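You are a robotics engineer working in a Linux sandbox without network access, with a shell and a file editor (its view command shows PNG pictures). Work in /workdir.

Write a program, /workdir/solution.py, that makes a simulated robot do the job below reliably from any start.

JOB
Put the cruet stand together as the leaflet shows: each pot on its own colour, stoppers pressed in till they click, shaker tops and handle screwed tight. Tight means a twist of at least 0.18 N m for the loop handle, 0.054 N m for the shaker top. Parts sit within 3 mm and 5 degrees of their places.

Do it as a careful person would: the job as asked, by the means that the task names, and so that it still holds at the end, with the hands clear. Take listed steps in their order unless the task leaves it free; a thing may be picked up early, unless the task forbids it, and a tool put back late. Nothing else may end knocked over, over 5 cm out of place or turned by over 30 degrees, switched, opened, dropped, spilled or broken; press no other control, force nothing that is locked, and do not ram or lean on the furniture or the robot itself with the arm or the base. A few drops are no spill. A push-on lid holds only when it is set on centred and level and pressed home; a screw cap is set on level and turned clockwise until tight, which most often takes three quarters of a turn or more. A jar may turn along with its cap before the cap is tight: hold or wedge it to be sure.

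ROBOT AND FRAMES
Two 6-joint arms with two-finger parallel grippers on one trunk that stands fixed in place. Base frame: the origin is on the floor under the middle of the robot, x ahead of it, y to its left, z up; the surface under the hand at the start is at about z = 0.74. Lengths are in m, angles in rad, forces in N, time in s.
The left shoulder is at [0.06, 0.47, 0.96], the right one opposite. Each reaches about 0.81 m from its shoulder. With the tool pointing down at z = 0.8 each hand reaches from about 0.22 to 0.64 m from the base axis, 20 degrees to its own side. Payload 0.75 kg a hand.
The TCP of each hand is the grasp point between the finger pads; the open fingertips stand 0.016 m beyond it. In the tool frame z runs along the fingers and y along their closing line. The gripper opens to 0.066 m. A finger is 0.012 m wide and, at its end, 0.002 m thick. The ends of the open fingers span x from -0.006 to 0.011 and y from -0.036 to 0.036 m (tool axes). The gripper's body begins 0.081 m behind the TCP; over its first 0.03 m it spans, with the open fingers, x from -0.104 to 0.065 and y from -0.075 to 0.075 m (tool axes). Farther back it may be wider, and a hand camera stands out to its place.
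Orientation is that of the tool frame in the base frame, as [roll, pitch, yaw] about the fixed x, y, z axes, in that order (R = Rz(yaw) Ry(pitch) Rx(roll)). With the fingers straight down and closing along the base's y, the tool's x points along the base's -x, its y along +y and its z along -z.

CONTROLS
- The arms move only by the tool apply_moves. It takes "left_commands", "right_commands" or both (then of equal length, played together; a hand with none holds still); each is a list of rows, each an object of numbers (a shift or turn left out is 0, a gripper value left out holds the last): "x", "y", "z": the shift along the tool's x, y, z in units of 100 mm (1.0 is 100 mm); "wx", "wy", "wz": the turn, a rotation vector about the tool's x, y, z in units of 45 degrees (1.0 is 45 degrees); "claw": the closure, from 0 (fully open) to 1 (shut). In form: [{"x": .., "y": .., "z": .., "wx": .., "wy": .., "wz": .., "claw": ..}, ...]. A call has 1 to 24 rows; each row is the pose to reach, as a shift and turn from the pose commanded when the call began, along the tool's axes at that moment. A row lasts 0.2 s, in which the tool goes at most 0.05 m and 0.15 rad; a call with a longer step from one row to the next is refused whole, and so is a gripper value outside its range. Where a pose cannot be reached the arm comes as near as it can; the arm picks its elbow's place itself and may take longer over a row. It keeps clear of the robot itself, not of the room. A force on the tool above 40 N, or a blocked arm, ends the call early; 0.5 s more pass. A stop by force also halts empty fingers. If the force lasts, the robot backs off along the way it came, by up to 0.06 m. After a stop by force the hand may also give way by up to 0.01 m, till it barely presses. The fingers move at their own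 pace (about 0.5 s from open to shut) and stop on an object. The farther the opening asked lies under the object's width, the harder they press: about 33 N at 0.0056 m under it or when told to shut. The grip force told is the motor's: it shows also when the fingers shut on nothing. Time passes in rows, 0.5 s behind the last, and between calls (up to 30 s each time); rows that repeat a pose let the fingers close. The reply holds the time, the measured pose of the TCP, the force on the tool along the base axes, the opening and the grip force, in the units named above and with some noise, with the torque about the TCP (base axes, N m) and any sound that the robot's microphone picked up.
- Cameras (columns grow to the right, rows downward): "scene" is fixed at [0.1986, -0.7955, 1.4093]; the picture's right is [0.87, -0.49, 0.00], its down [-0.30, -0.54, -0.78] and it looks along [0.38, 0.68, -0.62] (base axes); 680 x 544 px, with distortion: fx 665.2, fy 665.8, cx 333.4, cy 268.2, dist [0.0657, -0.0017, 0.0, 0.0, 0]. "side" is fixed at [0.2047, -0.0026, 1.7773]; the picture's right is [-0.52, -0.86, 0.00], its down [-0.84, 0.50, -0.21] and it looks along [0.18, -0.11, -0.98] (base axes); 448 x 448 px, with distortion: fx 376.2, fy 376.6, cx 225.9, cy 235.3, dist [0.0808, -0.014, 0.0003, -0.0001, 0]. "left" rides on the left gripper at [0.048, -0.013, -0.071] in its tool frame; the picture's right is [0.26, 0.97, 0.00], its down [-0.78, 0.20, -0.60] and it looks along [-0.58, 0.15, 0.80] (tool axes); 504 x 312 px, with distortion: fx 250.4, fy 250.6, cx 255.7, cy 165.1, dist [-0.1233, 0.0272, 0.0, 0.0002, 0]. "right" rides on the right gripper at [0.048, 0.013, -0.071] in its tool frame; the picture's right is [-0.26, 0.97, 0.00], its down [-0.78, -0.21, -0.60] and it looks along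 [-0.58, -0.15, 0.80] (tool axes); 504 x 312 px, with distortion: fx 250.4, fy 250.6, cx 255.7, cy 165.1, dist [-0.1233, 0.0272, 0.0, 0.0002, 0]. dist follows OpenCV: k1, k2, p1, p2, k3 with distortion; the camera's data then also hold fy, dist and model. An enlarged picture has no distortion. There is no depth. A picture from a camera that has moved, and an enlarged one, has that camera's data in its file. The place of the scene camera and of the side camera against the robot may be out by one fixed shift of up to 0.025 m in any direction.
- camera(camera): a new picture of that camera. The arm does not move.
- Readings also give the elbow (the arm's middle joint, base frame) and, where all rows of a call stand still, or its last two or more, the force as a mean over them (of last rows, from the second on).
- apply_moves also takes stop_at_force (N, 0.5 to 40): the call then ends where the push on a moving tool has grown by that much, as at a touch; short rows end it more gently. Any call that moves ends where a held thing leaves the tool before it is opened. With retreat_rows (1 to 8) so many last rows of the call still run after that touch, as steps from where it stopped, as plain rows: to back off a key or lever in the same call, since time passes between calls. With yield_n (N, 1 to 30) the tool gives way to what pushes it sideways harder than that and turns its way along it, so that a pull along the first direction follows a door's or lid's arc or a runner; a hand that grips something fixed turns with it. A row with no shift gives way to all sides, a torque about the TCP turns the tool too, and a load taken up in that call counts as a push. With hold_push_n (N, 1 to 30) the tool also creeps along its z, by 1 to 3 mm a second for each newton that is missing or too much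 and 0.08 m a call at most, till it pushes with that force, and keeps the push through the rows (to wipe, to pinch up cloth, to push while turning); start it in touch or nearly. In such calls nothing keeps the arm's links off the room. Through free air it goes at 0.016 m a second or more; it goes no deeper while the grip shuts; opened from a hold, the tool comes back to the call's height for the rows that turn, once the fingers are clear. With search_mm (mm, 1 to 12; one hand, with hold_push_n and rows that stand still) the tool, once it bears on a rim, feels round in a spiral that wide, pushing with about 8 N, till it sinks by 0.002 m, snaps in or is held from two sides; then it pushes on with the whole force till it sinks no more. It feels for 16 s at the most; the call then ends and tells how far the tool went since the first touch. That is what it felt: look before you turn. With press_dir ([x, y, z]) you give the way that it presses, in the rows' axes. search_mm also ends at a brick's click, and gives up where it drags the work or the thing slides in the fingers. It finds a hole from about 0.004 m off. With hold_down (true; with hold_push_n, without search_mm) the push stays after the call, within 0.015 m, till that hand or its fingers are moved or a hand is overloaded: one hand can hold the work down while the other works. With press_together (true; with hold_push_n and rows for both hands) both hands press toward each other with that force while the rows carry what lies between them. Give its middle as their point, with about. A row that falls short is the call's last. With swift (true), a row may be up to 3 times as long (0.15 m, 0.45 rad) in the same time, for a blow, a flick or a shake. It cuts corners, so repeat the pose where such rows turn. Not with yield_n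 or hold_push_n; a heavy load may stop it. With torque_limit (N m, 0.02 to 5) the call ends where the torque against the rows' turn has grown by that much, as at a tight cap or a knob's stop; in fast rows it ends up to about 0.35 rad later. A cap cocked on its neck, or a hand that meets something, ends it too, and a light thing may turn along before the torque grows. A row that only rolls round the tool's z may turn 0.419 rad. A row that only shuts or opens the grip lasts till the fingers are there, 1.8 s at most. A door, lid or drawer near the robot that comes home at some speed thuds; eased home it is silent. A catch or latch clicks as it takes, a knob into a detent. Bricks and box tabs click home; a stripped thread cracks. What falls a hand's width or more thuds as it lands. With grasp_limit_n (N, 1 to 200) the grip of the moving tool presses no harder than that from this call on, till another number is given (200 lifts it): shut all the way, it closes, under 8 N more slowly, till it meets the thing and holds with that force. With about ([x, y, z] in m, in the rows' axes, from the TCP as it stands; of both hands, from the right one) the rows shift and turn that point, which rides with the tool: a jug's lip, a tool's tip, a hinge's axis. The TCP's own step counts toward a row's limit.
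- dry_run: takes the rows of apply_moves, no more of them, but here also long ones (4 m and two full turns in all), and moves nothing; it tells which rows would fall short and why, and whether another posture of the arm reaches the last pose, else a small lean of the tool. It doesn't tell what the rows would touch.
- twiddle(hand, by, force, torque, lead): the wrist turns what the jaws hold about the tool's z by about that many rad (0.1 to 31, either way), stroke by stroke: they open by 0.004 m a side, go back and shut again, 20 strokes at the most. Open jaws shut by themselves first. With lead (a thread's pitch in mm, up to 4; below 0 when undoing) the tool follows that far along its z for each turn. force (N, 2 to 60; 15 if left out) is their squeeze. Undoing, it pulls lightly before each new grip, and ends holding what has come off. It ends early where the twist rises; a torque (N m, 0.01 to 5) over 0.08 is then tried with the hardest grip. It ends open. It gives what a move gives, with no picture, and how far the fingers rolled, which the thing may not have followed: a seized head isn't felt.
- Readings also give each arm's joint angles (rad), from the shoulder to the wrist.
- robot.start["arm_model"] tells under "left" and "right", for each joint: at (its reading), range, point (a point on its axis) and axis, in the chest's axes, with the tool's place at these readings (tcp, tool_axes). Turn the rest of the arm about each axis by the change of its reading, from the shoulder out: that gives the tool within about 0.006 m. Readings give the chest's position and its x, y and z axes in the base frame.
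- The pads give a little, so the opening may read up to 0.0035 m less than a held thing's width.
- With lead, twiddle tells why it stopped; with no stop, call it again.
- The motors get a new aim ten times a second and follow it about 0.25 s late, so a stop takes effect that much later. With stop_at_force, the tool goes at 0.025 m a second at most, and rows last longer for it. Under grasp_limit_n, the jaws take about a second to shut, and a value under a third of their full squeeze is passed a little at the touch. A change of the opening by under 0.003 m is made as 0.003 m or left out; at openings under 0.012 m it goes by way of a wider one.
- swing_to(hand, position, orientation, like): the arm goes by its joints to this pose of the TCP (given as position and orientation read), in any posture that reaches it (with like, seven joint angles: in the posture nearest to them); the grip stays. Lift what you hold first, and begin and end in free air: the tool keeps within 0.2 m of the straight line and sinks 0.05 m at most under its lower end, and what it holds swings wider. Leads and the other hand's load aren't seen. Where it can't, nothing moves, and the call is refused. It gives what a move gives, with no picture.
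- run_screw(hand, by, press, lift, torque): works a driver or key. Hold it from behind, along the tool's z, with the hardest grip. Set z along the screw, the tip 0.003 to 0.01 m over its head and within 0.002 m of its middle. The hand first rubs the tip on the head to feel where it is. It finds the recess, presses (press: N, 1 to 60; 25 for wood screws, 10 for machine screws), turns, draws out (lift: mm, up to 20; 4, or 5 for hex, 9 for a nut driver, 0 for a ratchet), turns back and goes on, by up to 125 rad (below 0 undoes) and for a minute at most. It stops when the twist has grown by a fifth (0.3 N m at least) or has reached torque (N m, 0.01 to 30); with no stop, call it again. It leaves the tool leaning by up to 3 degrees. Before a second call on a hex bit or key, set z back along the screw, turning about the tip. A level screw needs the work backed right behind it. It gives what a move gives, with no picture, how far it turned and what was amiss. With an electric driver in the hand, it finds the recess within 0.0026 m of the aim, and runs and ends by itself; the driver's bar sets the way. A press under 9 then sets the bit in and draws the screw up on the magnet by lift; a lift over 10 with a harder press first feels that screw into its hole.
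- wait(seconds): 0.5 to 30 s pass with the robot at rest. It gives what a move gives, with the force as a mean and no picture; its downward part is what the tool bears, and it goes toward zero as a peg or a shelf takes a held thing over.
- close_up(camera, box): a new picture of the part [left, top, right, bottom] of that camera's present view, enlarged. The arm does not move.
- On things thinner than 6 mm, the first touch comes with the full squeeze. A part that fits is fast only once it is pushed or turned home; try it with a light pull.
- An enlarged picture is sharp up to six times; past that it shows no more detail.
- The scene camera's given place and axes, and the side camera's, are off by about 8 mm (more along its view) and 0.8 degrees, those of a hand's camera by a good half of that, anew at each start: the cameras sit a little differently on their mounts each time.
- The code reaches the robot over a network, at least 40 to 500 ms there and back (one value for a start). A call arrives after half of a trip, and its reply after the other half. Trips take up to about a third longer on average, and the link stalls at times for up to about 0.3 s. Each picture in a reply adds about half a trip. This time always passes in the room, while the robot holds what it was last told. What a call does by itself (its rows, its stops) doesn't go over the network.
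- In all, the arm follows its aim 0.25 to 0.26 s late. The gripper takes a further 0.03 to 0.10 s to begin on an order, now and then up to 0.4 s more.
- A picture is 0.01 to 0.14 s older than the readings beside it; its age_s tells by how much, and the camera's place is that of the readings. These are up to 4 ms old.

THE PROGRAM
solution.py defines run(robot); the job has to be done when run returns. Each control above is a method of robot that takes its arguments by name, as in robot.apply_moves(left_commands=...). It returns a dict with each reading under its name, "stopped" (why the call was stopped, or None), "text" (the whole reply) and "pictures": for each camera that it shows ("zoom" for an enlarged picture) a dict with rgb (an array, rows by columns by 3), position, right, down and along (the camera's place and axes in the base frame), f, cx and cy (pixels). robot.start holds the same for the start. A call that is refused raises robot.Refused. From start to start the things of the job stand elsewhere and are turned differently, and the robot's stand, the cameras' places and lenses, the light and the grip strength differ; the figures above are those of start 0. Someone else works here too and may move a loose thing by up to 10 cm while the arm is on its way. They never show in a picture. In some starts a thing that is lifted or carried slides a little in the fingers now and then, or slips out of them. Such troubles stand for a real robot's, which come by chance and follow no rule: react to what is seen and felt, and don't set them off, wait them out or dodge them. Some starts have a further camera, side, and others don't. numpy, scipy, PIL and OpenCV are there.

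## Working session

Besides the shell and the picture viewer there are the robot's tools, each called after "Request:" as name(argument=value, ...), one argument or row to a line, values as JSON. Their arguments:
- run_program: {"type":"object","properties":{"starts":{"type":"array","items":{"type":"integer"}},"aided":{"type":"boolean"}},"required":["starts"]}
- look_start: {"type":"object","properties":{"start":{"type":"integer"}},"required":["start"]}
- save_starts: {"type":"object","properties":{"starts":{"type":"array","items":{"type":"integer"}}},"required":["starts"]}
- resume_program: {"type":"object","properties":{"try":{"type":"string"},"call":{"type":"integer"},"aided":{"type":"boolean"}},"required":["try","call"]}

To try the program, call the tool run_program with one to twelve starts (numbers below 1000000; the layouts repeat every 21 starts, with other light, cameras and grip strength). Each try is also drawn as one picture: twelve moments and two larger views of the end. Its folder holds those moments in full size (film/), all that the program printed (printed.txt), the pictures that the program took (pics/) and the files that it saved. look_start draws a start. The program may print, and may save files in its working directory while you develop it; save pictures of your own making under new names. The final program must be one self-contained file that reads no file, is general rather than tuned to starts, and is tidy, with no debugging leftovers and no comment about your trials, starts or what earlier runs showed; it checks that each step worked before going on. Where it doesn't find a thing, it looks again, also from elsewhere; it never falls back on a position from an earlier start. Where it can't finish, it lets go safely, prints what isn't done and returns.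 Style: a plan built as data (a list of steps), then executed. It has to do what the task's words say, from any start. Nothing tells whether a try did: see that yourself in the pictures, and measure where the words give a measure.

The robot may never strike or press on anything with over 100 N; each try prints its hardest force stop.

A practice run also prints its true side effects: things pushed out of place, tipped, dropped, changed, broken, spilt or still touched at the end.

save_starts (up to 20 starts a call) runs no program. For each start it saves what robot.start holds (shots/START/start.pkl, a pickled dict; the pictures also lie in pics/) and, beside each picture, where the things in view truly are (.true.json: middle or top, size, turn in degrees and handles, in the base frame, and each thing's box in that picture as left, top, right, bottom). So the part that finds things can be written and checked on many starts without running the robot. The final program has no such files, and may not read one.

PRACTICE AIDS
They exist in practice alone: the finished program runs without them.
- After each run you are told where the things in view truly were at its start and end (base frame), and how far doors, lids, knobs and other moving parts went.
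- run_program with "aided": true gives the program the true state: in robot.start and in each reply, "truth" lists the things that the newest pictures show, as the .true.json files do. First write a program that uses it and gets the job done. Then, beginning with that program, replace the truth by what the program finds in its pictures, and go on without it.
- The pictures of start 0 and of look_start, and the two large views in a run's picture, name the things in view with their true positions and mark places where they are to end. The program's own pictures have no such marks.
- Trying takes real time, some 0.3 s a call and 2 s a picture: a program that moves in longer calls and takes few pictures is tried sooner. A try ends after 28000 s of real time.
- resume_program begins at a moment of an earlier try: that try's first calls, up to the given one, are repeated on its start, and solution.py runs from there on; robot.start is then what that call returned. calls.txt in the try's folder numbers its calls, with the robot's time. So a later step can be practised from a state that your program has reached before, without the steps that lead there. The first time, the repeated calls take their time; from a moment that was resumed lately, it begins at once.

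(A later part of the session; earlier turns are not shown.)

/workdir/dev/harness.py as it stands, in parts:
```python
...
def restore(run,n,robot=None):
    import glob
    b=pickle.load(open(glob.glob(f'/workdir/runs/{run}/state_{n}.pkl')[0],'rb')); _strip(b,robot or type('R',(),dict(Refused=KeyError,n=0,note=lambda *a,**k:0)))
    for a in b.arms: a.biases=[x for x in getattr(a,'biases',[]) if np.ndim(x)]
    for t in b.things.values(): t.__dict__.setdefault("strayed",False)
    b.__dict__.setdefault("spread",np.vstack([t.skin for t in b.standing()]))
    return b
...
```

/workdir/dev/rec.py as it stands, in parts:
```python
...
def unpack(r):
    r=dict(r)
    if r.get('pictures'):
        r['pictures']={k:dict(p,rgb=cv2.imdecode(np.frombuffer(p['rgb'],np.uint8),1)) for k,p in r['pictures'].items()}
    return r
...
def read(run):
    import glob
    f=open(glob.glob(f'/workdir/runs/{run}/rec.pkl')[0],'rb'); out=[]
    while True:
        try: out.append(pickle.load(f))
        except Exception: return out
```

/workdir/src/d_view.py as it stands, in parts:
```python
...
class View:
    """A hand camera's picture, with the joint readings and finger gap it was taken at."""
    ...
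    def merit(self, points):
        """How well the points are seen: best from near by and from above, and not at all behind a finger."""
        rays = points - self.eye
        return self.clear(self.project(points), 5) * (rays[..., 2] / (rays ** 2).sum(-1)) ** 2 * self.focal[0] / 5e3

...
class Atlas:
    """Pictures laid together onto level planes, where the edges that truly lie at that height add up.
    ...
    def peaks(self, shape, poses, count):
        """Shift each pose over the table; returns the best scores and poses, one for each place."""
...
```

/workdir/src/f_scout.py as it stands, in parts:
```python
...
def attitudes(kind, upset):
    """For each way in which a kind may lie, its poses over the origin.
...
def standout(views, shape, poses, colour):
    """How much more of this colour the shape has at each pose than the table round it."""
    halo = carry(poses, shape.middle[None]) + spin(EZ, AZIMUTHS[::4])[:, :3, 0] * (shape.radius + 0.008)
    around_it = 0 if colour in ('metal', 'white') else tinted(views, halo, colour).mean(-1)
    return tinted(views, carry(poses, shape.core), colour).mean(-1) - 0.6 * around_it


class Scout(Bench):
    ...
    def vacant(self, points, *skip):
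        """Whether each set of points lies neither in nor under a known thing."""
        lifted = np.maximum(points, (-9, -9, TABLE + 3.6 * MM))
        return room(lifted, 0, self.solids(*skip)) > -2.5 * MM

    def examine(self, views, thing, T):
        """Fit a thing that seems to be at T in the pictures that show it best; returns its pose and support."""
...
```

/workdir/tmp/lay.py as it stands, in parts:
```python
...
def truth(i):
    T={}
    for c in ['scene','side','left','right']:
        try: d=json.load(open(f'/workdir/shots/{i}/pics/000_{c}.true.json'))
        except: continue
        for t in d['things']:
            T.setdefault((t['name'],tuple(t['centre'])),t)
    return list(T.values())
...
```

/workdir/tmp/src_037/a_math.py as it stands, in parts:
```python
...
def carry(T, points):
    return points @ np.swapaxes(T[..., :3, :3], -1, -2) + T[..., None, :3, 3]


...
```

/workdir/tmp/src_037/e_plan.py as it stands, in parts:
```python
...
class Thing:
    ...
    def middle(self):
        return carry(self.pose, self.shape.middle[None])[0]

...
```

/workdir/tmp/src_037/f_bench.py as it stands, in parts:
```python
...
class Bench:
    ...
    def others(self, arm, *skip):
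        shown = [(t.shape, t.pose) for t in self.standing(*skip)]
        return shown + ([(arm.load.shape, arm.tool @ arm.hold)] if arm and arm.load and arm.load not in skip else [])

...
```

Request:
run_program(
  starts=[214,219,220,222,224,225],
)

```text
start 214: the program ran to its end; ended at 1711 s after 1242 calls; force stops 0; side effects: none; picture: runs/038_start214/film.png
truly, at the start (base frame, m): cruet base middle [0.54, -0.02, 0.777], turned -90.0 degrees; spacer collar middle [0.35, 0.023, 0.755], turned -80.0 degrees; ring gallery middle [0.602, 0.173, 0.75], turned -98.0 degrees; oil cruet middle [0.663, -0.164, 0.794], turned -128.0 degrees; vinegar cruet middle [0.335, -0.297, 0.794], turned -102.0 degrees; sauce cruet middle [0.679, -0.077, 0.794], turned -72.0 degrees; salt shaker middle [0.428, -0.323, 0.77], turned -175.0 degrees; mustard crock middle [0.396, -0.245, 0.766], turned -74.0 degrees; mustard liner middle [0.586, -0.312, 0.765], turned -13.0 degrees; mustard lid middle [0.593, -0.23, 0.753], turned 19.0 degrees; pepper shaker middle [0.67, -0.27, 0.77], turned 88.0 degrees; loop handle middle [0.319, 0.207, 0.753], turned -6.0 degrees; oil stopper middle [0.529, 0.289, 0.75], turned -73.0 degrees; vinegar stopper middle [0.48, -0.161, 0.75], turned -163.0 degrees; sauce stopper middle [0.314, -0.133, 0.75], turned -8.0 degrees; shaker top middle [0.413, -0.088, 0.75], turned -138.0 degrees
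truly, at the end (base frame, m): cruet base middle [0.443, -0.095, 0.777], turned -50.0 degrees; spacer collar middle [0.443, -0.095, 0.767], turned -100.0 degrees; ring gallery middle [0.444, -0.093, 0.792], turned -50.0 degrees; oil cruet middle [0.432, -0.039, 0.806], turned 178.0 degrees; vinegar cruet middle [0.485, -0.058, 0.806], turned 45.0 degrees; sauce cruet middle [0.495, -0.113, 0.806], turned -1.0 degrees; salt shaker middle [0.39, -0.076, 0.782], turned -165.0 degrees; mustard crock middle [0.4, -0.13, 0.778], turned -122.0 degrees; mustard liner middle [0.4, -0.131, 0.787], turned -24.0 degrees; mustard lid middle [0.401, -0.131, 0.819], turned 18.0 degrees; pepper shaker middle [0.453, -0.15, 0.782], turned 107.0 degrees; loop handle middle [0.443, -0.095, 0.874], turned 48.0 degrees; oil stopper middle [0.432, -0.039, 0.867], turned -88.0 degrees; vinegar stopper middle [0.485, -0.058, 0.867], turned -145.0 degrees; sauce stopper middle [0.495, -0.113, 0.867], turned -97.0 degrees; shaker top middle [0.39, -0.076, 0.814], turned -53.0 degrees
At "fit oil stopper": the oil stopper is not where it was expected.
At "fit pepper shaker": the pepper shaker is not where it was expected.
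DONE calls 1242 clock 1711 real 2715 cpu 145 rss 637

start 219: the program ran to its end; ended at 2074 s after 1512 calls; force stops 0; side effects: none; picture: runs/038_start219/film.png
truly, at the start (base frame, m): cruet base middle [0.624, 0.101, 0.777], turned 1.0 degrees; spacer collar middle [0.503, -0.175, 0.755], turned -135.0 degrees; ring gallery middle [0.598, 0.305, 0.75], turned 81.0 degrees; oil cruet middle [0.489, 0.117, 0.794], turned -53.0 degrees; vinegar cruet middle [0.381, -0.215, 0.794], turned 152.0 degrees; sauce cruet middle [0.398, -0.123, 0.794], turned -15.0 degrees; salt shaker middle [0.559, -0.137, 0.77], turned -137.0 degrees; mustard crock middle [0.533, -0.072, 0.766], turned 74.0 degrees; mustard liner middle [0.611, -0.059, 0.765], turned -154.0 degrees; mustard lid middle [0.408, -0.028, 0.753], turned -36.0 degrees; pepper shaker middle [0.679, -0.071, 0.77], turned -109.0 degrees; loop handle middle [0.391, 0.161, 0.755], turned 22.0 degrees; oil stopper middle [0.469, 0.024, 0.75], turned -149.0 degrees; vinegar stopper middle [0.382, 0.079, 0.75], turned 133.0 degrees; sauce stopper middle [0.391, 0.416, 0.75], turned -93.0 degrees; shaker top middle [0.33, 0.201, 0.75], turned -143.0 degrees
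truly, at the end (base frame, m): cruet base middle [0.416, -0.109, 0.777], turned 76.0 degrees; spacer collar middle [0.416, -0.11, 0.767], turned -144.0 degrees; ring gallery middle [0.415, -0.109, 0.792], turned 76.0 degrees; oil cruet middle [0.377, -0.15, 0.806], turned -27.0 degrees; vinegar cruet middle [0.361, -0.095, 0.806], turned -175.0 degrees; sauce cruet middle [0.4, -0.056, 0.806], turned 4.0 degrees; salt shaker middle [0.431, -0.163, 0.782], turned -73.0 degrees; mustard crock middle [0.471, -0.123, 0.778], turned -41.0 degrees; mustard liner middle [0.471, -0.122, 0.787], turned -106.0 degrees; mustard lid middle [0.472, -0.123, 0.819], turned -2.0 degrees; pepper shaker middle [0.454, -0.07, 0.782], turned -74.0 degrees; loop handle middle [0.416, -0.109, 0.874], turned 12.0 degrees; oil stopper middle [0.377, -0.15, 0.867], turned 144.0 degrees; vinegar stopper middle [0.361, -0.095, 0.867], turned 81.0 degrees; sauce stopper middle [0.4, -0.056, 0.867], turned 99.0 degrees; shaker top middle [0.454, -0.07, 0.814], turned -148.0 degrees
At "fit first top": the first top is not where it was expected.
At "fit first top": the first top does not sit in its place.
DONE calls 1512 clock 2074 real 3148 cpu 191 rss 594

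start 220: the program ran to its end; ended at 1572 s after 1177 calls; force stops 0; side effects: none; picture: runs/038_start220/film.png
truly, at the start (base frame, m): cruet base middle [0.48, -0.086, 0.777], turned -91.0 degrees; spacer collar middle [0.439, 0.182, 0.755], turned -123.0 degrees; ring gallery middle [0.581, 0.12, 0.75], turned -86.0 degrees; oil cruet middle [0.615, -0.04, 0.794], turned 62.0 degrees; vinegar cruet middle [0.628, -0.301, 0.794], turned -107.0 degrees; sauce cruet middle [0.686, -0.367, 0.794], turned 76.0 degrees; salt shaker middle [0.378, -0.324, 0.77], turned -164.0 degrees; mustard crock middle [0.341, -0.394, 0.766], turned -25.0 degrees; mustard liner middle [0.348, -0.109, 0.765], turned 20.0 degrees; mustard lid middle [0.638, -0.132, 0.753], turned -169.0 degrees; pepper shaker middle [0.485, -0.335, 0.77], turned 48.0 degrees; loop handle middle [0.329, 0.293, 0.748], turned 179.0 degrees; oil stopper middle [0.484, 0.233, 0.75], turned -100.0 degrees; vinegar stopper middle [0.292, 0.171, 0.75], turned 162.0 degrees; sauce stopper middle [0.366, -0.221, 0.75], turned 168.0 degrees; shaker top middle [0.441, -0.235, 0.75], turned 165.0 degrees
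truly, at the end (base frame, m): cruet base middle [0.415, -0.083, 0.777], turned -102.0 degrees; spacer collar middle [0.414, -0.082, 0.767], turned -109.0 degrees; ring gallery middle [0.416, -0.083, 0.792], turned -102.0 degrees; oil cruet middle [0.452, -0.041, 0.806], turned 82.0 degrees; vinegar cruet middle [0.469, -0.094, 0.806], turned -93.0 degrees; sauce cruet middle [0.432, -0.136, 0.806], turned 79.0 degrees; salt shaker middle [0.397, -0.03, 0.782], turned 114.0 degrees; mustard crock middle [0.36, -0.071, 0.778], turned 16.0 degrees; mustard liner middle [0.361, -0.071, 0.787], turned 17.0 degrees; mustard lid middle [0.361, -0.071, 0.819], turned 138.0 degrees; pepper shaker middle [0.378, -0.125, 0.782], turned 65.0 degrees; loop handle middle [0.415, -0.083, 0.874], turned 46.0 degrees; oil stopper middle [0.452, -0.041, 0.867], turned 149.0 degrees; vinegar stopper middle [0.469, -0.094, 0.867], turned 134.0 degrees; sauce stopper middle [0.432, -0.136, 0.867], turned 168.0 degrees; shaker top middle [0.397, -0.03, 0.814], turned -73.0 degrees
At "fit liner": the liner is not where it was expected.
DONE calls 1177 clock 1572 real 2625 cpu 151 rss 581

start 222: the program ran to its end; ended at 1595 s after 1237 calls; force stops 0; side effects: none; picture: runs/038_start222/film.png
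truly, at the start (base frame, m): cruet base middle [0.503, -0.057, 0.777], turned 16.0 degrees; spacer collar middle [0.335, -0.02, 0.755], turned -65.0 degrees; ring gallery middle [0.583, 0.156, 0.75], turned 104.0 degrees; oil cruet middle [0.749, -0.333, 0.794], turned -67.0 degrees; vinegar cruet middle [0.314, -0.299, 0.794], turned -165.0 degrees; sauce cruet middle [0.486, -0.21, 0.794], turned 117.0 degrees; salt shaker middle [0.335, -0.222, 0.77], turned -113.0 degrees; mustard crock middle [0.537, -0.381, 0.766], turned -129.0 degrees; mustard liner middle [0.682, -0.265, 0.765], turned 1.0 degrees; mustard lid middle [0.409, -0.37, 0.753], turned -170.0 degrees; pepper shaker middle [0.354, -0.109, 0.77], turned -113.0 degrees; loop handle middle [0.447, 0.09, 0.748], turned 40.0 degrees; oil stopper middle [0.336, 0.293, 0.75], turned 139.0 degrees; vinegar stopper middle [0.279, 0.022, 0.75], turned -109.0 degrees; sauce stopper middle [0.414, -0.222, 0.75], turned -150.0 degrees; shaker top middle [0.561, -0.249, 0.75], turned 107.0 degrees
truly, at the end (base frame, m): cruet base middle [0.435, -0.092, 0.777], turned 32.0 degrees; spacer collar middle [0.434, -0.093, 0.767], turned -30.0 degrees; ring gallery middle [0.433, -0.091, 0.792], turned 32.0 degrees; oil cruet middle [0.378, -0.094, 0.806], turned 10.0 degrees; vinegar cruet middle [0.404, -0.044, 0.806], turned 78.0 degrees; sauce cruet middle [0.461, -0.042, 0.806], turned 156.0 degrees; salt shaker middle [0.408, -0.142, 0.782], turned 171.0 degrees; mustard crock middle [0.464, -0.139, 0.778], turned -86.0 degrees; mustard liner middle [0.463, -0.138, 0.787], turned 62.0 degrees; mustard lid middle [0.463, -0.137, 0.819], turned -147.0 degrees; pepper shaker middle [0.49, -0.09, 0.782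], turned 37.0 degrees; loop handle middle [0.434, -0.092, 0.874], turned 44.0 degrees; oil stopper middle [0.378, -0.094, 0.867], turned 103.0 degrees; vinegar stopper middle [0.404, -0.044, 0.867], turned -166.0 degrees; sauce stopper middle [0.461, -0.042, 0.867], turned -166.0 degrees; shaker top middle [0.49, -0.09, 0.814], turned -71.0 degrees
At "fit pepper shaker": the pepper shaker is not where it was expected.
DONE calls 1237 clock 1595 real 2676 cpu 161 rss 607

start 224: the program ran to its end; ended at 2134 s after 1496 calls; force stops 0; side effects: none; picture: runs/038_start224/film.png
truly, at the start (base frame, m): cruet base middle [0.536, -0.04, 0.777], turned -93.0 degrees; spacer collar middle [0.385, -0.033, 0.755], turned -13.0 degrees; ring gallery middle [0.599, 0.166, 0.75], turned 74.0 degrees; oil cruet middle [0.666, -0.237, 0.794], turned -67.0 degrees; vinegar cruet middle [0.676, -0.072, 0.794], turned -161.0 degrees; sauce cruet middle [0.511, -0.275, 0.794], turned 166.0 degrees; salt shaker middle [0.571, -0.175, 0.77], turned -1.0 degrees; mustard crock middle [0.334, -0.305, 0.766], turned 43.0 degrees; mustard liner middle [0.338, -0.125, 0.765], turned -172.0 degrees; mustard lid middle [0.745, -0.31, 0.753], turned -93.0 degrees; pepper shaker middle [0.445, -0.269, 0.77], turned 0.0 degrees; loop handle middle [0.346, 0.096, 0.753], turned -91.0 degrees; oil stopper middle [0.299, 0.184, 0.75], turned -120.0 degrees; vinegar stopper middle [0.41, 0.015, 0.75], turned -28.0 degrees; sauce stopper middle [0.401, -0.089, 0.75], turned 161.0 degrees; shaker top middle [0.332, -0.241, 0.75], turned 87.0 degrees
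truly, at the end (base frame, m): cruet base middle [0.455, -0.122, 0.777], turned -88.0 degrees; spacer collar middle [0.455, -0.122, 0.767], turned -64.0 degrees; ring gallery middle [0.457, -0.121, 0.792], turned -89.0 degrees; oil cruet middle [0.481, -0.072, 0.806], turned -118.0 degrees; vinegar cruet middle [0.511, -0.119, 0.806], turned -179.0 degrees; sauce cruet middle [0.485, -0.169, 0.806], turned -172.0 degrees; salt shaker middle [0.426, -0.074, 0.782], turned -136.0 degrees; mustard crock middle [0.399, -0.123, 0.778], turned 84.0 degrees; mustard liner middle [0.399, -0.123, 0.787], turned -171.0 degrees; mustard lid middle [0.4, -0.123, 0.819], turned -112.0 degrees; pepper shaker middle [0.429, -0.17, 0.782], turned -63.0 degrees; loop handle middle [0.455, -0.121, 0.874], turned -21.0 degrees; oil stopper middle [0.481, -0.072, 0.867], turned 89.0 degrees; vinegar stopper middle [0.511, -0.119, 0.867], turned -120.0 degrees; sauce stopper middle [0.485, -0.169, 0.867], turned -176.0 degrees; shaker top middle [0.426, -0.074, 0.814], turned -20.0 degrees
At "find base": the first top is nowhere to be seen.
At "fit handle": the handle is not where it was expected.
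DONE calls 1496 clock 2134 real 3313 cpu 397 rss 801

start 225: the program ran to its end; ended at 1841 s after 1093 calls; force stops 0; side effects: none; picture: runs/038_start225/film.png
truly, at the start (base frame, m): cruet base middle [0.471, -0.05, 0.777], turned -86.0 degrees; spacer collar middle [0.648, -0.109, 0.755], turned 52.0 degrees; ring gallery middle [0.566, 0.149, 0.75], turned -78.0 degrees; oil cruet middle [0.347, -0.209, 0.794], turned -173.0 degrees; vinegar cruet middle [0.609, -0.259, 0.794], turned 123.0 degrees; sauce cruet middle [0.588, -0.376, 0.794], turned -175.0 degrees; salt shaker middle [0.578, -0.181, 0.77], turned 92.0 degrees; mustard crock middle [0.51, -0.365, 0.766], turned 111.0 degrees; mustard liner middle [0.647, -0.164, 0.765], turned -13.0 degrees; mustard lid middle [0.39, -0.366, 0.753], turned 100.0 degrees; pepper shaker middle [0.44, -0.258, 0.77], turned 69.0 degrees; loop handle middle [0.334, 0.026, 0.756], turned 117.0 degrees; oil stopper middle [0.401, 0.225, 0.75], turned 113.0 degrees; vinegar stopper middle [0.274, -0.084, 0.75], turned -102.0 degrees; sauce stopper middle [0.276, -0.138, 0.75], turned -178.0 degrees; shaker top middle [0.376, -0.295, 0.75], turned -55.0 degrees
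truly, at the end (base frame, m): cruet base middle [0.411, -0.081, 0.777], turned -67.0 degrees; spacer collar middle [0.411, -0.08, 0.767], turned 33.0 degrees; ring gallery middle [0.412, -0.08, 0.792], turned -67.0 degrees; oil cruet middle [0.417, -0.025, 0.806], turned 139.0 degrees; vinegar cruet middle [0.462, -0.058, 0.806], turned 146.0 degrees; sauce cruet middle [0.455, -0.114, 0.806], turned -141.0 degrees; salt shaker middle [0.366, -0.047, 0.782], turned 74.0 degrees; mustard crock middle [0.359, -0.103, 0.778], turned 174.0 degrees; mustard liner middle [0.36, -0.102, 0.787], turned 42.0 degrees; mustard lid middle [0.36, -0.102, 0.819], turned 136.0 degrees; pepper shaker middle [0.405, -0.137, 0.782], turned 9.0 degrees; loop handle middle [0.411, -0.08, 0.874], turned 146.0 degrees; oil stopper middle [0.417, -0.025, 0.867], turned 78.0 degrees; vinegar stopper middle [0.462, -0.058, 0.867], turned -83.0 degrees; sauce stopper middle [0.455, -0.114, 0.867], turned -66.0 degrees; shaker top middle [0.366, -0.047, 0.814], turned -135.0 degrees
DONE calls 1093 clock 1841 real 2880 cpu 130 rss 563
```

```bash
cd /workdir; cat solution.py | head -5; cat dev/ends.py; python3 dev/ends.py 038; for s in 219 224; do echo == $s; grep -n "TROUBLE" runs/038_start$s/log.txt | cut -c1-200; done
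```

```text
import sys; sys.path[:0]=['/workdir/dev']
import harness
def run(robot): harness.main(robot)
"""ends.py RUN : last close pictures of each try -> tmp/m.png"""
import sys,glob,cv2,numpy as np
rows=[]
for d in sorted(glob.glob(f'/workdir/runs/{sys.argv[1]}_start*')):
    ims=[cv2.resize(cv2.imread(f),(378,234)) for f in sorted(glob.glob(d+'/pics/*.png'),key=lambda f:int(f.split('/')[-1].split('_')[0]))[-4:]]
    r=np.hstack(ims); cv2.putText(r,d.split('start')[-1],(4,20),0,.7,(0,255,255),2); rows.append(r)
cv2.imwrite('/workdir/tmp/m.png',np.vstack(rows))
== 219
320:[776 1112] TROUBLE Lost('the first top is not where it was expected') 
349:[834 1219] TROUBLE Trouble('the first top does not sit in its place') 
== 224
39:[203 375] TROUBLE Trouble('the first top is nowhere to be seen') 
445:[1251 1760] TROUBLE Lost('the handle is not where it was expected') 
```

View /workdir/tmp/m.png

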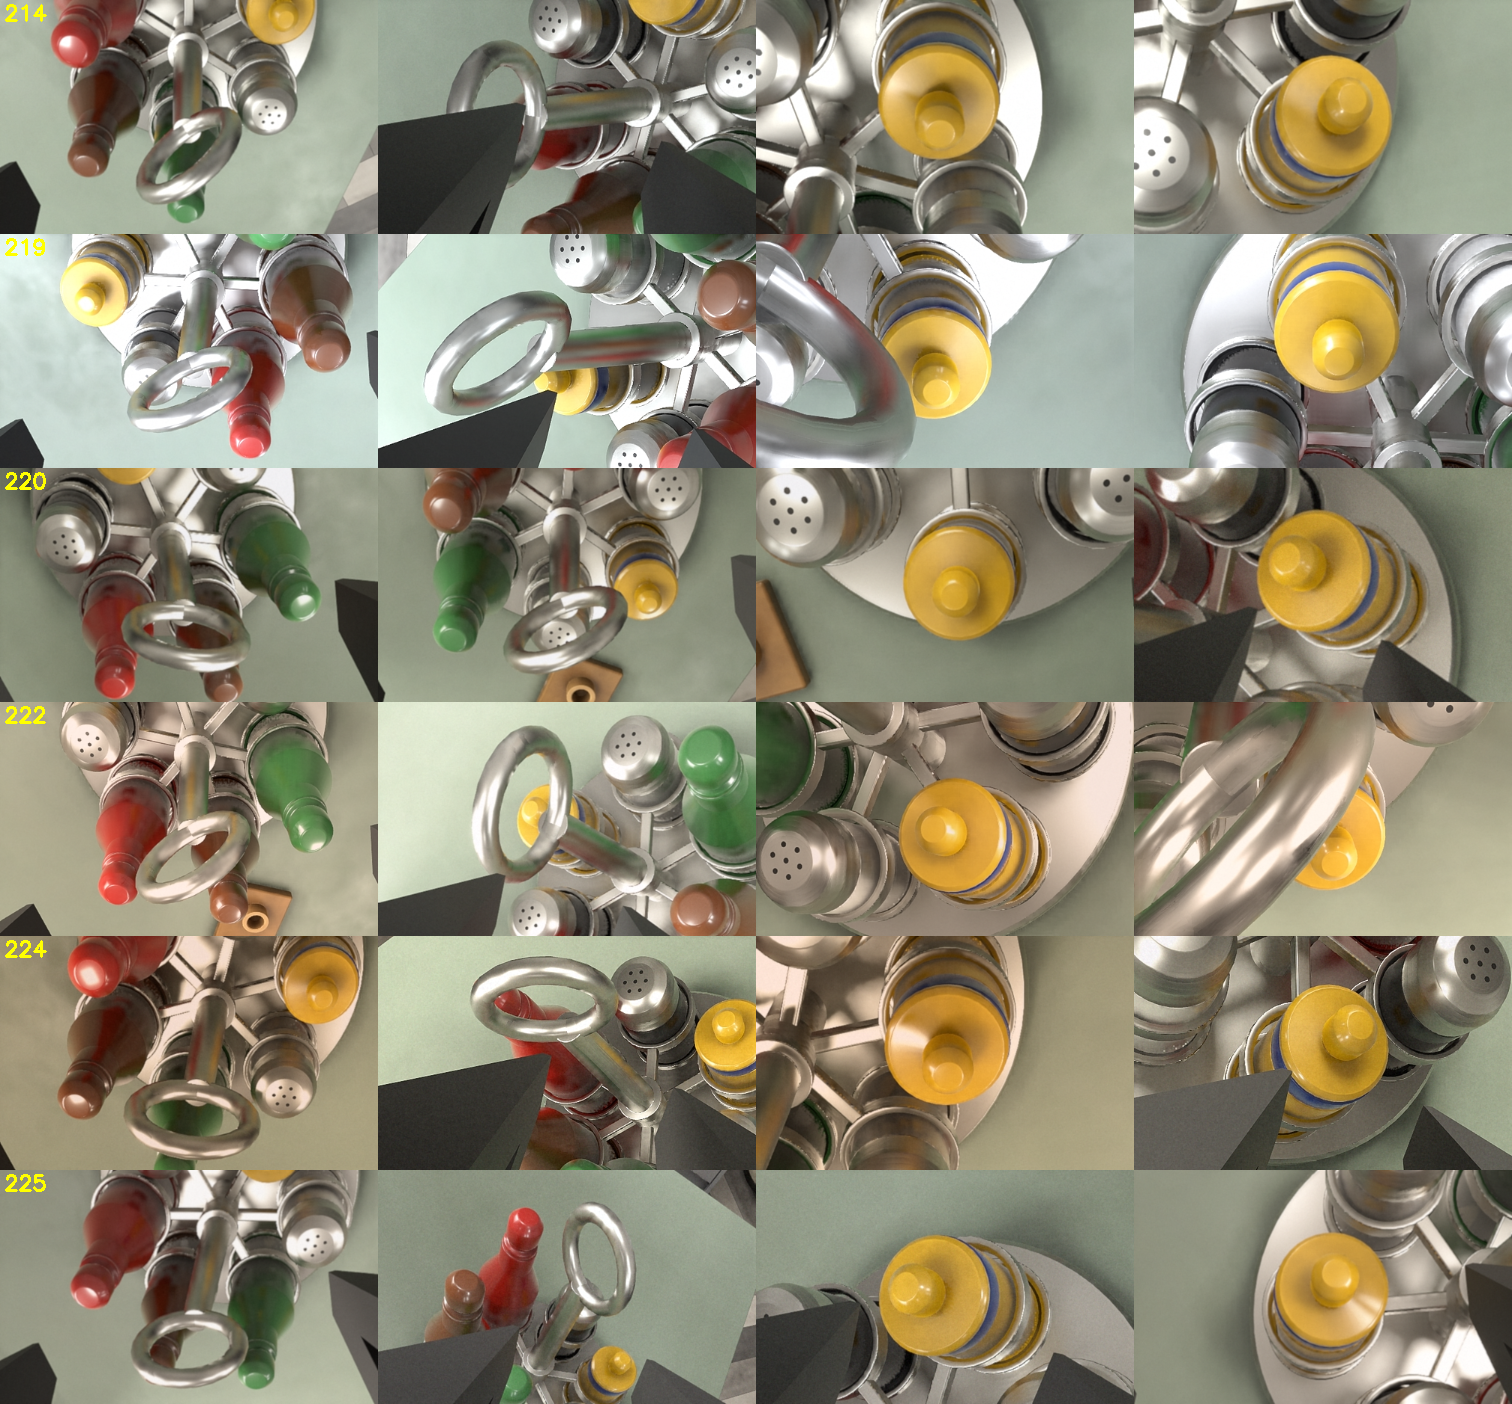

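```bash
cd /workdir; sed -n 1,75p runs/038_start224/log.txt | cut -c1-190
```

```text
[58 55] base 0.36 0.29 0.19 0.09 0.08 0.07 0.07 0.07
[62 63] base 0.27 0.08 0.05 0.05 0.04 0.04 0.04 0.04
[85 104] base 0.23 0.06 0.05 0.05 0.05 0.04 0.03 0.03
[104 136] calibrate [0.74 0.78 0.75 0.75 0.75 0.73 0.7  0.74 0.74 0.72 0.69 0.69] [1.03 1.77 0.71 3.12 1.97 7.7  3.16 0.8  0.25 0.28 2.55 4.62] [ 0.54 -0.04  0.74] [-0.71  0.05  0.26  2.49 -
[104 136]   found rest 0.76 [416.37 175.42 759.87] 0
[104 136]   found vinegar cruet 0.56 [680.02 -73.58 793.72] 1
[104 136]   found gallery 0.56 [600.8  165.36 750.02] 0
[104 136]   found sauce cruet 0.48 [ 511.37 -275.49  794.27] 1
[104 136]   found oil cruet 0.42 [ 666.22 -236.6   793.86] 0
[104 136]   found salt shaker 0.60 [ 571.31 -174.77  770.09] 0
[104 136]   found crock 0.54 [ 333.54 -307.14  765.66] 0
[104 136]   found collar 0.51 [385.44 -33.49 754.75] 0
[104 136]   found liner 0.50 [ 338.27 -125.29  765.6 ] 0
[104 136]   found lid 0.46 [ 745.7  -309.9   753.48] 1
[104 136]   found pepper shaker 0.45 [ 444.01 -268.94  771.43] 0
[104 136]   found first top 0.42 [ 441.99 -204.26  750.39] 0
[104 136]   found handle 0.38 [346.11  96.31 753.16] 97
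[104 136]   found vinegar stopper 0.64 [410.42  15.31 750.15] 92
[104 136]   found sauce stopper 0.60 [401.47 -89.01 750.02] 92
[104 136]   found oil stopper 0.56 [298.53 183.86 750.35] 92
[104 136] search 0 missing ['second top'] doubtful [('oil cruet', np.float64(0.42), True), ('first top', np.float64(0.42), True), ('handle', np.float64(0.38), True)]
[137 227]   found oil cruet 0.47 [ 666.21 -237.14  793.89] 0
[137 227]   found first top 0.42 [ 441.59 -204.11  749.74] 0
[137 227]   found handle 0.37 [345.6   97.66 753.2 ] 98
[137 227] search 1 missing ['second top'] doubtful [('first top', np.float64(0.42), False), ('handle', np.float64(0.37), False)]
[148 251]   found first top 0.42 [ 441.59 -204.11  749.74] 0
[148 251]   found handle 0.37 [345.6   97.66 753.2 ] 98
[148 251] search 2 missing ['second top'] doubtful [('first top', np.float64(0.42), False), ('handle', np.float64(0.37), False)]
[158 271]   found first top 0.42 [ 441.59 -204.11  749.74] 0
[158 271]   found handle 0.37 [345.6   97.66 753.2 ] 98
[158 271] search 3 missing ['second top'] doubtful [('first top', np.float64(0.42), False), ('handle', np.float64(0.37), False)]
[171 302]   found handle 0.37 [345.6   97.66 753.2 ] 98
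[171 302] search 4 missing ['first top', 'second top'] doubtful [('handle', np.float64(0.37), False)]
[181 323]   found handle 0.37 [345.6   97.66 753.2 ] 98
[181 323] search 5 missing ['first top', 'second top'] doubtful [('handle', np.float64(0.37), False)]
[192 348]   found handle 0.37 [345.6   97.66 753.2 ] 98
[192 348] search 6 missing ['first top', 'second top'] doubtful [('handle', np.float64(0.37), False)]
[203 375]   found handle 0.37 [345.6   97.66 753.2 ] 98
[203 375] TROUBLE Trouble('the first top is nowhere to be seen') 
[265 441] base 0.36 0.28 0.17 0.08 0.08 0.08 0.08 0.08
[268 447] base 0.38 0.08 0.07 0.07 0.06 0.05 0.05 0.05
[292 500] base 0.34 0.1 0.07 0.06 0.06 0.06 0.06 0.05
[310 528] calibrate [0.77 0.77 0.73 0.76 0.76 0.78 0.78 0.75 0.7  0.77 0.71 0.73] [4.42 1.63 1.4  3.02 0.65 2.36 4.59 1.21 1.12 0.91 3.53 2.81] [ 0.54 -0.04  0.74] [-0.74  0.03  0.32  2.5  -
[310 528]   found rest 0.76 [416.42 175.39 759.74] 0
[310 528]   found gallery 0.56 [600.84 165.33 749.94] 0
[310 528]   found vinegar cruet 0.56 [679.13 -73.17 793.52] 1
[310 528]   found sauce cruet 0.48 [ 511.52 -275.99  793.79] 1
[310 528]   found oil cruet 0.42 [ 666.29 -236.89  793.82] 0
[310 528]   found crock 0.65 [ 334.14 -306.42  766.29] 0
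[310 528]   found collar 0.60 [385.91 -33.25 755.04] 1
[310 528]   found salt shaker 0.59 [ 571.15 -175.09  770.81] 0
[310 528]   found liner 0.51 [ 338.42 -125.58  765.6 ] 0
[310 528]   found lid 0.46 [ 745.64 -310.13  753.29] 0
[310 528]   found pepper shaker 0.44 [ 444.44 -269.66  770.9 ] 0
[310 528]   found first top 0.41 [ 442.18 -204.64  750.15] 0
[310 528]   found handle 0.39 [346.    96.16 753.34] 97
[310 528]   found sauce stopper 0.62 [402.03 -89.19 749.67] 92
[310 528]   found vinegar stopper 0.60 [410.5   15.   749.82] 92
[310 528]   found oil stopper 0.48 [298.34 184.62 749.82] 87
[310 528] search 0 missing ['second top'] doubtful [('oil cruet', np.float64(0.42), True), ('first top', np.float64(0.41), True), ('handle', np.float64(0.39), True)]
[340 612]   found oil cruet 0.46 [ 666.62 -237.32  794.07] 0
[340 612]   found first top 0.39 [ 441.58 -203.94  749.96] 0
[340 612]   found handle 0.37 [345.68  97.03 753.2 ] 98
[340 612] search 1 missing ['second top'] doubtful [('first top', np.float64(0.39), False), ('handle', np.float64(0.37), False)]
[350 636]   found first top 0.39 [ 441.58 -203.94  749.96] 0
[350 636]   found handle 0.36 [345.68  97.03 753.2 ] 98
[350 636] search 2 missing ['second top'] doubtful [('first top', np.float64(0.39), False), ('handle', np.float64(0.36), False)]
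[361 661]   found first top 0.39 [ 331.98 -241.63  749.89] 1
[361 661]   found second top 0.39 [ 441.58 -203.94  749.96] 0
[361 661]   found handle 0.36 [345.68  97.03 753.2 ] 98
[361 661] search 3 missing [] doubtful [('first top', np.float64(0.39), True), ('second top', np.float64(0.39), False), ('handle', np.float64(0.36), False)]
[368 682]   found first top 0.41 [ 332.46 -241.43  749.87] 0
[368 682]   found second top 0.39 [ 441.58 -203.94  749.96] 0
[368 682]   found handle 0.36 [345.68  97.03 753.2 ] 98
[368 682] search 4 missing [] doubtful [('first top', np.float64(0.41), False), ('second top', np.float64(0.39), False), ('handle', np.float64(0.36), False)]
```

```bash
cd /workdir; sed -n 296,400p runs/038_start219/log.txt | cut -c1-190
```

```text
[725 1044]   down [0.63 0.52 0.39] [-0.3 -0.2  4.8]
[731 1049] measure salt shaker sup 0.80 share 0.76  [-0.67  1.06 -1.14] [-0.27  0.45  0.84]
[731 1049] sits salt shaker [-0.54  0.81 -1.14] 0.5
[731 1049] == fit pepper shaker
[731 1049] plan pepper shaker direct 4.5 pick 1.3 put 0.7
[736 1060] measure pepper shaker sup 0.74 share 1.00  [-0.44  0.73 -1.2 ] [-0.04  0.02 -0.08]
[738 1061] review
[745 1068] take pepper shaker right miss [-1.31 -0.24 -1.01] gap 35.0 of 52 at [-1.52  0.52 12.13] tilt 50 q [ 31.  65.  46.  23.  20. 152.] [2.9 0.6 0.8]
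[749 1074] in_hand pepper shaker sup 0.80 share 0.87 [0.54 1.3  1.65] [-0.85 -0.95  0.29]
[749 1074]     bias right [0.2  1.31]
[749 1074] peephole [0. 0. 0.] 0.80 from 0.80
[751 1076]     far 0.61 after 0.61
[751 1076] measure gallery sup 0.61 share 0.38  [-0.96  0.53 -0.22] [ 0.01 -0.01  0.13]
[754 1079] probe [0. 0. 0.] from [0.36 0.48 3.49]
[755 1080]   at [ -0.75   0.22 -10.78] [ 0.4 -0.6  1.1]
[758 1083]   down [0.6  1.07 1.02] [-4.9 -5.1  6.1]
[764 1089] measure pepper shaker sup 0.74 share 0.84  [ 1.31 -2.19  0.44] [ 0.32  1.83 -0.78]
[764 1089] sits pepper shaker [ 0.77 -3.02  0.46] 1.9
[764 1089] == fit first top
[764 1089] plan first top direct 2.8 pick 0.2 put 0.2
[769 1103] measure first top sup 0.74 share 1.00  [-0.    0.18 -0.53] [ 0.03 -0.   -0.04]
[771 1105] review handle 0.61/0.8
[775 1110] take first top right miss [ 0.21 -0.44 -0.32] gap 34.7 of 48 at [-1.15  0.64  8.18] tilt 30 q [  58.   65.   45.  -13.   42. -154.] [2.2 3.4 0.1]
[776 1112]     STOPPED right stopped in row 3 (right hand): the held thing left the tool; the commanded pose is now the measured one [4.2 6.8 0.4]
[776 1112] TROUBLE Lost('the first top is not where it was expected') 
[780 1115] search 0 missing ['first top'] doubtful []
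[794 1139]   found first top 0.52 [451.08  86.35 749.67] 0
[794 1139] search 1 missing [] doubtful [('first top', np.float64(0.52), True)]
[800 1152]   found first top 0.48 [450.73  86.39 749.03] 0
[800 1152] search 2 missing [] doubtful []
[800 1152] plan first top direct 4.5 pick 0.2 put 0.2
[806 1185]     either way -9 -40
[806 1185] measure first top sup 0.76 share 1.00  [ 0.4  -0.72  1.42] [-0.06 -0.09 -0.02]
[808 1186] review lid 0.58/1.0
[811 1190] take first top right miss [-0.13  0.48  0.2 ] gap 35.0 of 48 at [ 4.52  0.53 12.33] tilt 30 q [54. 64. 47.  5. 39. -9.] [ 2.6  2.5 -0.7]
[815 1195] in_hand first top sup 0.68 share 0.94 [-0.4   0.95  1.09] [-0.01  0.04  0.08]
[815 1195]     slid sup 0.68 share 0.94 [-0.39  0.89  1.1 ] [-0.17  0.09  0.11]
[815 1195]     either way -12 -24
[815 1195]     bias right [0.22 1.16]
[815 1195] peephole [0. 0. 0.] 0.80 from 0.80
[817 1198] measure salt shaker sup 0.81 share 0.58  [ 0.74 -0.52 -0.65] [-0.31  0.23 -0.02]
[819 1200] probe [0. 0. 0.] from [-0.45  0.81  3.36]
[821 1202]     push 3 [-0.83  0.77  2.58] [ 0.1 -0.1  7.1]
[821 1202]   at [-1.37  1.59 -0.42] [ 0.1 -0.1  7.1]
[822 1203]   down [0.05 2.09 2.49] [-4.4 -2.2  5.8]
[828 1208]     far 0.33 after 0.33
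[828 1208]     bare -34
[828 1208]     either way -23 -21
[828 1208] measure first top sup 0.33 share 1.00  [ 0.31 -2.08  1.28] [-0.95 -0.41  0.7 ]
[834 1219]     bare -37
[834 1219]     either way -14 -35
[834 1219] inspect first top 0.68  [-0.34  1.79  0.15] [-8.56  1.87 -8.98]
[834 1219] sits first top [-0.34  1.79  0.15] 8.8
[834 1219] TROUBLE Trouble('the first top does not sit in its place') 
[838 1224] plan first top direct 0.6 pick 0.2 put 0.2
[842 1231]     bare -36
[842 1231]     either way 9 -27
[842 1231] measure first top sup 0.73 share 1.00  [ 0.42 -0.73  0.23] [ 0.15 -0.05  0.29]
[844 1232] review
[847 1236] take first top right miss [-0.15 -0.49 -0.49] gap 34.7 of 52 at [1.82 0.22 8.66] tilt 0 q [44. 36. 81. -9. 64. 39.] [0.2 0.5 5.1]
[851 1240] in_hand first top sup 0.71 share 0.89 [-0.02 -0.08  0.16] [-0.54 -0.14  0.03]
[851 1240]     slid sup 0.71 share 0.89 [-0.02 -0.08  0.16] [-0.54 -0.14  0.03]
[851 1240]     either way -15 -29
[851 1240]     bias right [0.21 1.31]
[851 1240] peephole [20.  0.  0.] 0.72 from 0.59
[854 1243]     far 0.71 after 0.71
[854 1243] measure salt shaker sup 0.71 share 0.89  [ 1.05 -0.79 -0.72] [ 0.21 -0.39 -0.01]
[859 1248] probe [0. 0. 0.] from [-0.25 -0.22  2.58]
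[860 1249]   at [-0.27 -0.68 -4.49] [1.  0.6 4.1]
[861 1250]   down [-0.37 -0.75 -1.39] [-3.1 -2.7  0.3]
[867 1255]     bare -37
[867 1255]     either way -3 -27
[867 1255] measure first top sup 0.74 share 1.00  [-0.03 -1.2  -1.58] [1.06 1.03 0.05]
[867 1255] sits first top [-0.27 -1.12 -1.58] 1.5
[867 1255] == screw first top
[867 1255] sweep right [  39.58   34.97   84.18    0.     60.85 -145.42] -65.42163878930235
[872 1263]     bare -37
[872 1263]     either way -3 -28
[872 1263] measure first top sup 0.75 share 1.00  [-1.27  0.2  -1.35] [0.56 0.46 0.82]
[885 1275] stroke gap 34.2 push 13.3 [-0.06 -0.93 -1.23] [-0.6 -1.7 13.8]
[891 1282]    idle 0.02 [0.06 0.04 0.03 0.01 0.1  0.05] [-0.01 -0.37 -2.67] [ 1.7  0.2 15.5] gap 34.2
[898 1289] stroke gap 34.4 push 14.1 [-0.6   0.6  -0.29] [ 3.4  4.  12.9]
[904 1296]    idle 0.02 [0.01 0.03 0.01 0.02 0.05 0.04] [ 0.21  0.23 -1.  ] [ 4.2  4.3 10.4] gap 34.4
[912 1304] stroke gap 34.4 push 12.4 [ 1.81 -1.14 -1.3 ] [-0.2 -0.3 15.2]
[918 1311]    idle 0.02 [0.1  0.05 0.08 0.04 0.05 0.07] [ 0.72 -2.06 -2.09] [-0.1 -0.5 13.2] gap 34.2
[927 1320] stroke gap 34.7 push 11.9 [-0.59 -0.9  -0.72] [ 1.  -0.2 12.9]
[933 1327]    idle 0.02 [0.02 0.02 0.02 0.03 0.08 0.09] [-0.29 -0.39 -1.51] [ 1.9  1.1 11.1] gap 34.7
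[941 1336] stroke gap 35.0 push 15.3 [ 0.3  -0.8  -0.41] [ 3.1  2.7 14.2]
[947 1343]    idle 0.02 [0.02 0.02 0.04 0.05 0.06 0.05] [ 0.78 -1.02 -1.3 ] [ 3.3  2.1 14.7] gap 35.0
[955 1351] stroke gap 35.0 push 11.8 [ 0.19  0.39 -0.6 ] [ 1.9  1.5 15.8]
[961 1358]    idle 0.02 [0.08 0.01 0.03 0.05 0.06 0.07] [ 0.02  0.9  -1.3 ] [ 2.6  1.2 13.4] gap 35.0
[969 1366] stroke gap 35.0 push 13.5 [ 0.61 -1.38 -0.8 ] [ 1.4  0.8 14.5]
[975 1373]    idle 0.02 [0.04 0.05 0.03 0.07 0.12 0.27] [ 0.69 -2.06 -1.88] [ 1.8  1.  16.7] gap 34.7
[986 1394]     bare -46
[986 1394]     either way 5 -33
[986 1394] inspect first top 0.65  [-1.14 -0.48 -1.19] [ 0.16 -0.2  -0.65]
[986 1394] == fit second top
[986 1394] plan second top direct 3.4 pick 0.1 put 0.3
[991 1406] measure second top sup 0.75 share 1.00  [-0.5   0.55  0.6 ] [-0.01  0.08 -0.32]
[993 1407] review handle 0.71/0.7
[996 1411] take second top left miss [-1.01  0.29 -0.21] gap 34.2 of 52 at [ 0.29 -1.26 11.58] tilt 40 q [-61.  44.  95.  36.  70.  37.] [ 0.4 -1.   3.2]
[1001 1422] in_hand second top sup 0.70 share 0.91 [-0.04 -0.52  0.85] [ 0.7  -0.43  0.  ]
[1001 1422]     slid sup 0.70 share 0.92 [ 0.02 -0.35  1.02] [0.07 0.15 0.11]
[1001 1422]     bias left [-0.2   0.49]
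[1001 1422] peephole [-20.    34.64   0.  ] 0.56 from 0.00
```

```bash
cd /workdir; ls runs/038_start224/state_* | head -3; cat > tmp/t56.py <<'EOF'
import sys; sys.path[:0]=['/workdir/dev']
from harness import *
import rec
run='038_start224'
j=restore(run,368 if len(sys.argv)<2 else int(sys.argv[1])); i=0; views=[]
for name,k,r in rec.read(run):
    if name in('note','start') or 'refused' in r: continue
    i+=1
    if i>203: break
    if 'left_position' in r:
        for arm in j.arms: arm.read(r)
    if name in('camera','close_up'):
        j.robot.n=i; views.append(View(list(rec.unpack(r)['pictures'].values())[0],j.arms[k['camera']=='right']))
tops=[j.things['first top'],j.things['second top']]; truth=[t.pose for t in tops]
for t in tops: t.pose=None
sh=tops[0].shape
if __name__=='__main__':
  for n in (104,137,171,203):
    vs=[v for v in views if v.number<=n]
    for known in ((),j.others(None)):
        at=Atlas(vs,known=known); poses=next(attitudes('top',0)); sc,P=at.peaks(sh,poses,300); M=carry(P,sh.middle[None])[:,0]
        free=j.vacant(carry(P,sh.core)[:,:,None]*(1,1,0)).mean(1)>.7
        r=sc*free*standout(vs,sh,P,'metal'); out=[]
        for T in truth:
            d=np.linalg.norm(M[:,:2]-T[:2,3],axis=1); k=d.argmin(); out.append('d %.0f sc %.2f r %.2f rank %d sup %.2f'%(d[k]*1e3,sc[k],r[k],(r>r[k]).sum(),j.examine(vs,tops[0],P[k])[1]))
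        print(n,len(known),out,'top',[(tuple((M[k,:2]*1e3).round().astype(int).tolist()),round(float(r[k]),2)) for k in np.argsort(-r)[:6]])
  ims=[cv2.resize(v.rgb,(504,313))[...,::-1].copy() for v in views if v.merit(truth[0][None,:3,3])[0]>.1][:9]
  ims+=[ims[0]*0]*(-len(ims)%3); cv2.imwrite('tmp/m.png',np.vstack([np.hstack(ims[i:i+3]) for i in range(0,len(ims),3)]))
EOF
python3 tmp/t56.py
```

```text
runs/038_start224/state_1009.pkl
runs/038_start224/state_1040.pkl
runs/038_start224/state_1140.pkl
104 0 ['d 4 sc 0.29 r 0.16 rank 6 sup 0.52', 'd 2 sc 0.32 r 0.19 rank 4 sup 0.55'] top [((357, 525), 0.3), ((299, 99), 0.28), ((375, 595), 0.27), ((201, -59), 0.19), ((443, -205), 0.19), ((605, 193), 0.17)]
104 16 ['d 4 sc 0.29 r 0.16 rank 4 sup 0.52', 'd 2 sc 0.32 r 0.19 rank 3 sup 0.55'] top [((357, 525), 0.3), ((375, 595), 0.27), ((201, -59), 0.19), ((443, -205), 0.19), ((333, -245), 0.16), ((379, -35), 0.15)]
137 0 ['d 2 sc 0.31 r 0.16 rank 7 sup 0.47', 'd 1 sc 0.34 r 0.18 rank 5 sup 0.57'] top [((299, 99), 0.32), ((357, 525), 0.3), ((375, 595), 0.27), ((197, 107), 0.2), ((201, -59), 0.19), ((441, -205), 0.18)]
137 16 ['d 2 sc 0.31 r 0.16 rank 5 sup 0.47', 'd 1 sc 0.34 r 0.18 rank 4 sup 0.57'] top [((357, 525), 0.3), ((375, 595), 0.27), ((197, 107), 0.2), ((201, -59), 0.19), ((441, -205), 0.18), ((331, -243), 0.16)]
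171 0 ['d 1 sc 0.31 r 0.16 rank 10 sup 0.46', 'd 1 sc 0.33 r 0.17 rank 5 sup 0.57'] top [((299, 99), 0.32), ((357, 525), 0.3), ((375, 595), 0.27), ((605, 191), 0.21), ((197, 107), 0.2), ((441, -205), 0.17)]
171 16 ['d 1 sc 0.31 r 0.16 rank 6 sup 0.46', 'd 1 sc 0.33 r 0.17 rank 3 sup 0.57'] top [((357, 525), 0.3), ((375, 595), 0.27), ((197, 107), 0.2), ((441, -205), 0.17), ((219, 165), 0.16), ((201, -59), 0.16)]
203 0 ['d 1 sc 0.31 r 0.16 rank 14 sup 0.46', 'd 1 sc 0.33 r 0.17 rank 8 sup 0.57'] top [((299, 99), 0.31), ((357, 525), 0.29), ((375, 591), 0.28), ((605, 191), 0.2), ((627, 173), 0.2), ((197, 107), 0.2)]
203 16 ['d 1 sc 0.31 r 0.16 rank 9 sup 0.46', 'd 1 sc 0.33 r 0.17 rank 5 sup 0.57'] top [((357, 525), 0.29), ((375, 591), 0.28), ((197, 107), 0.2), ((189, 319), 0.19), ((219, 291), 0.18), ((441, -205), 0.17)]
```

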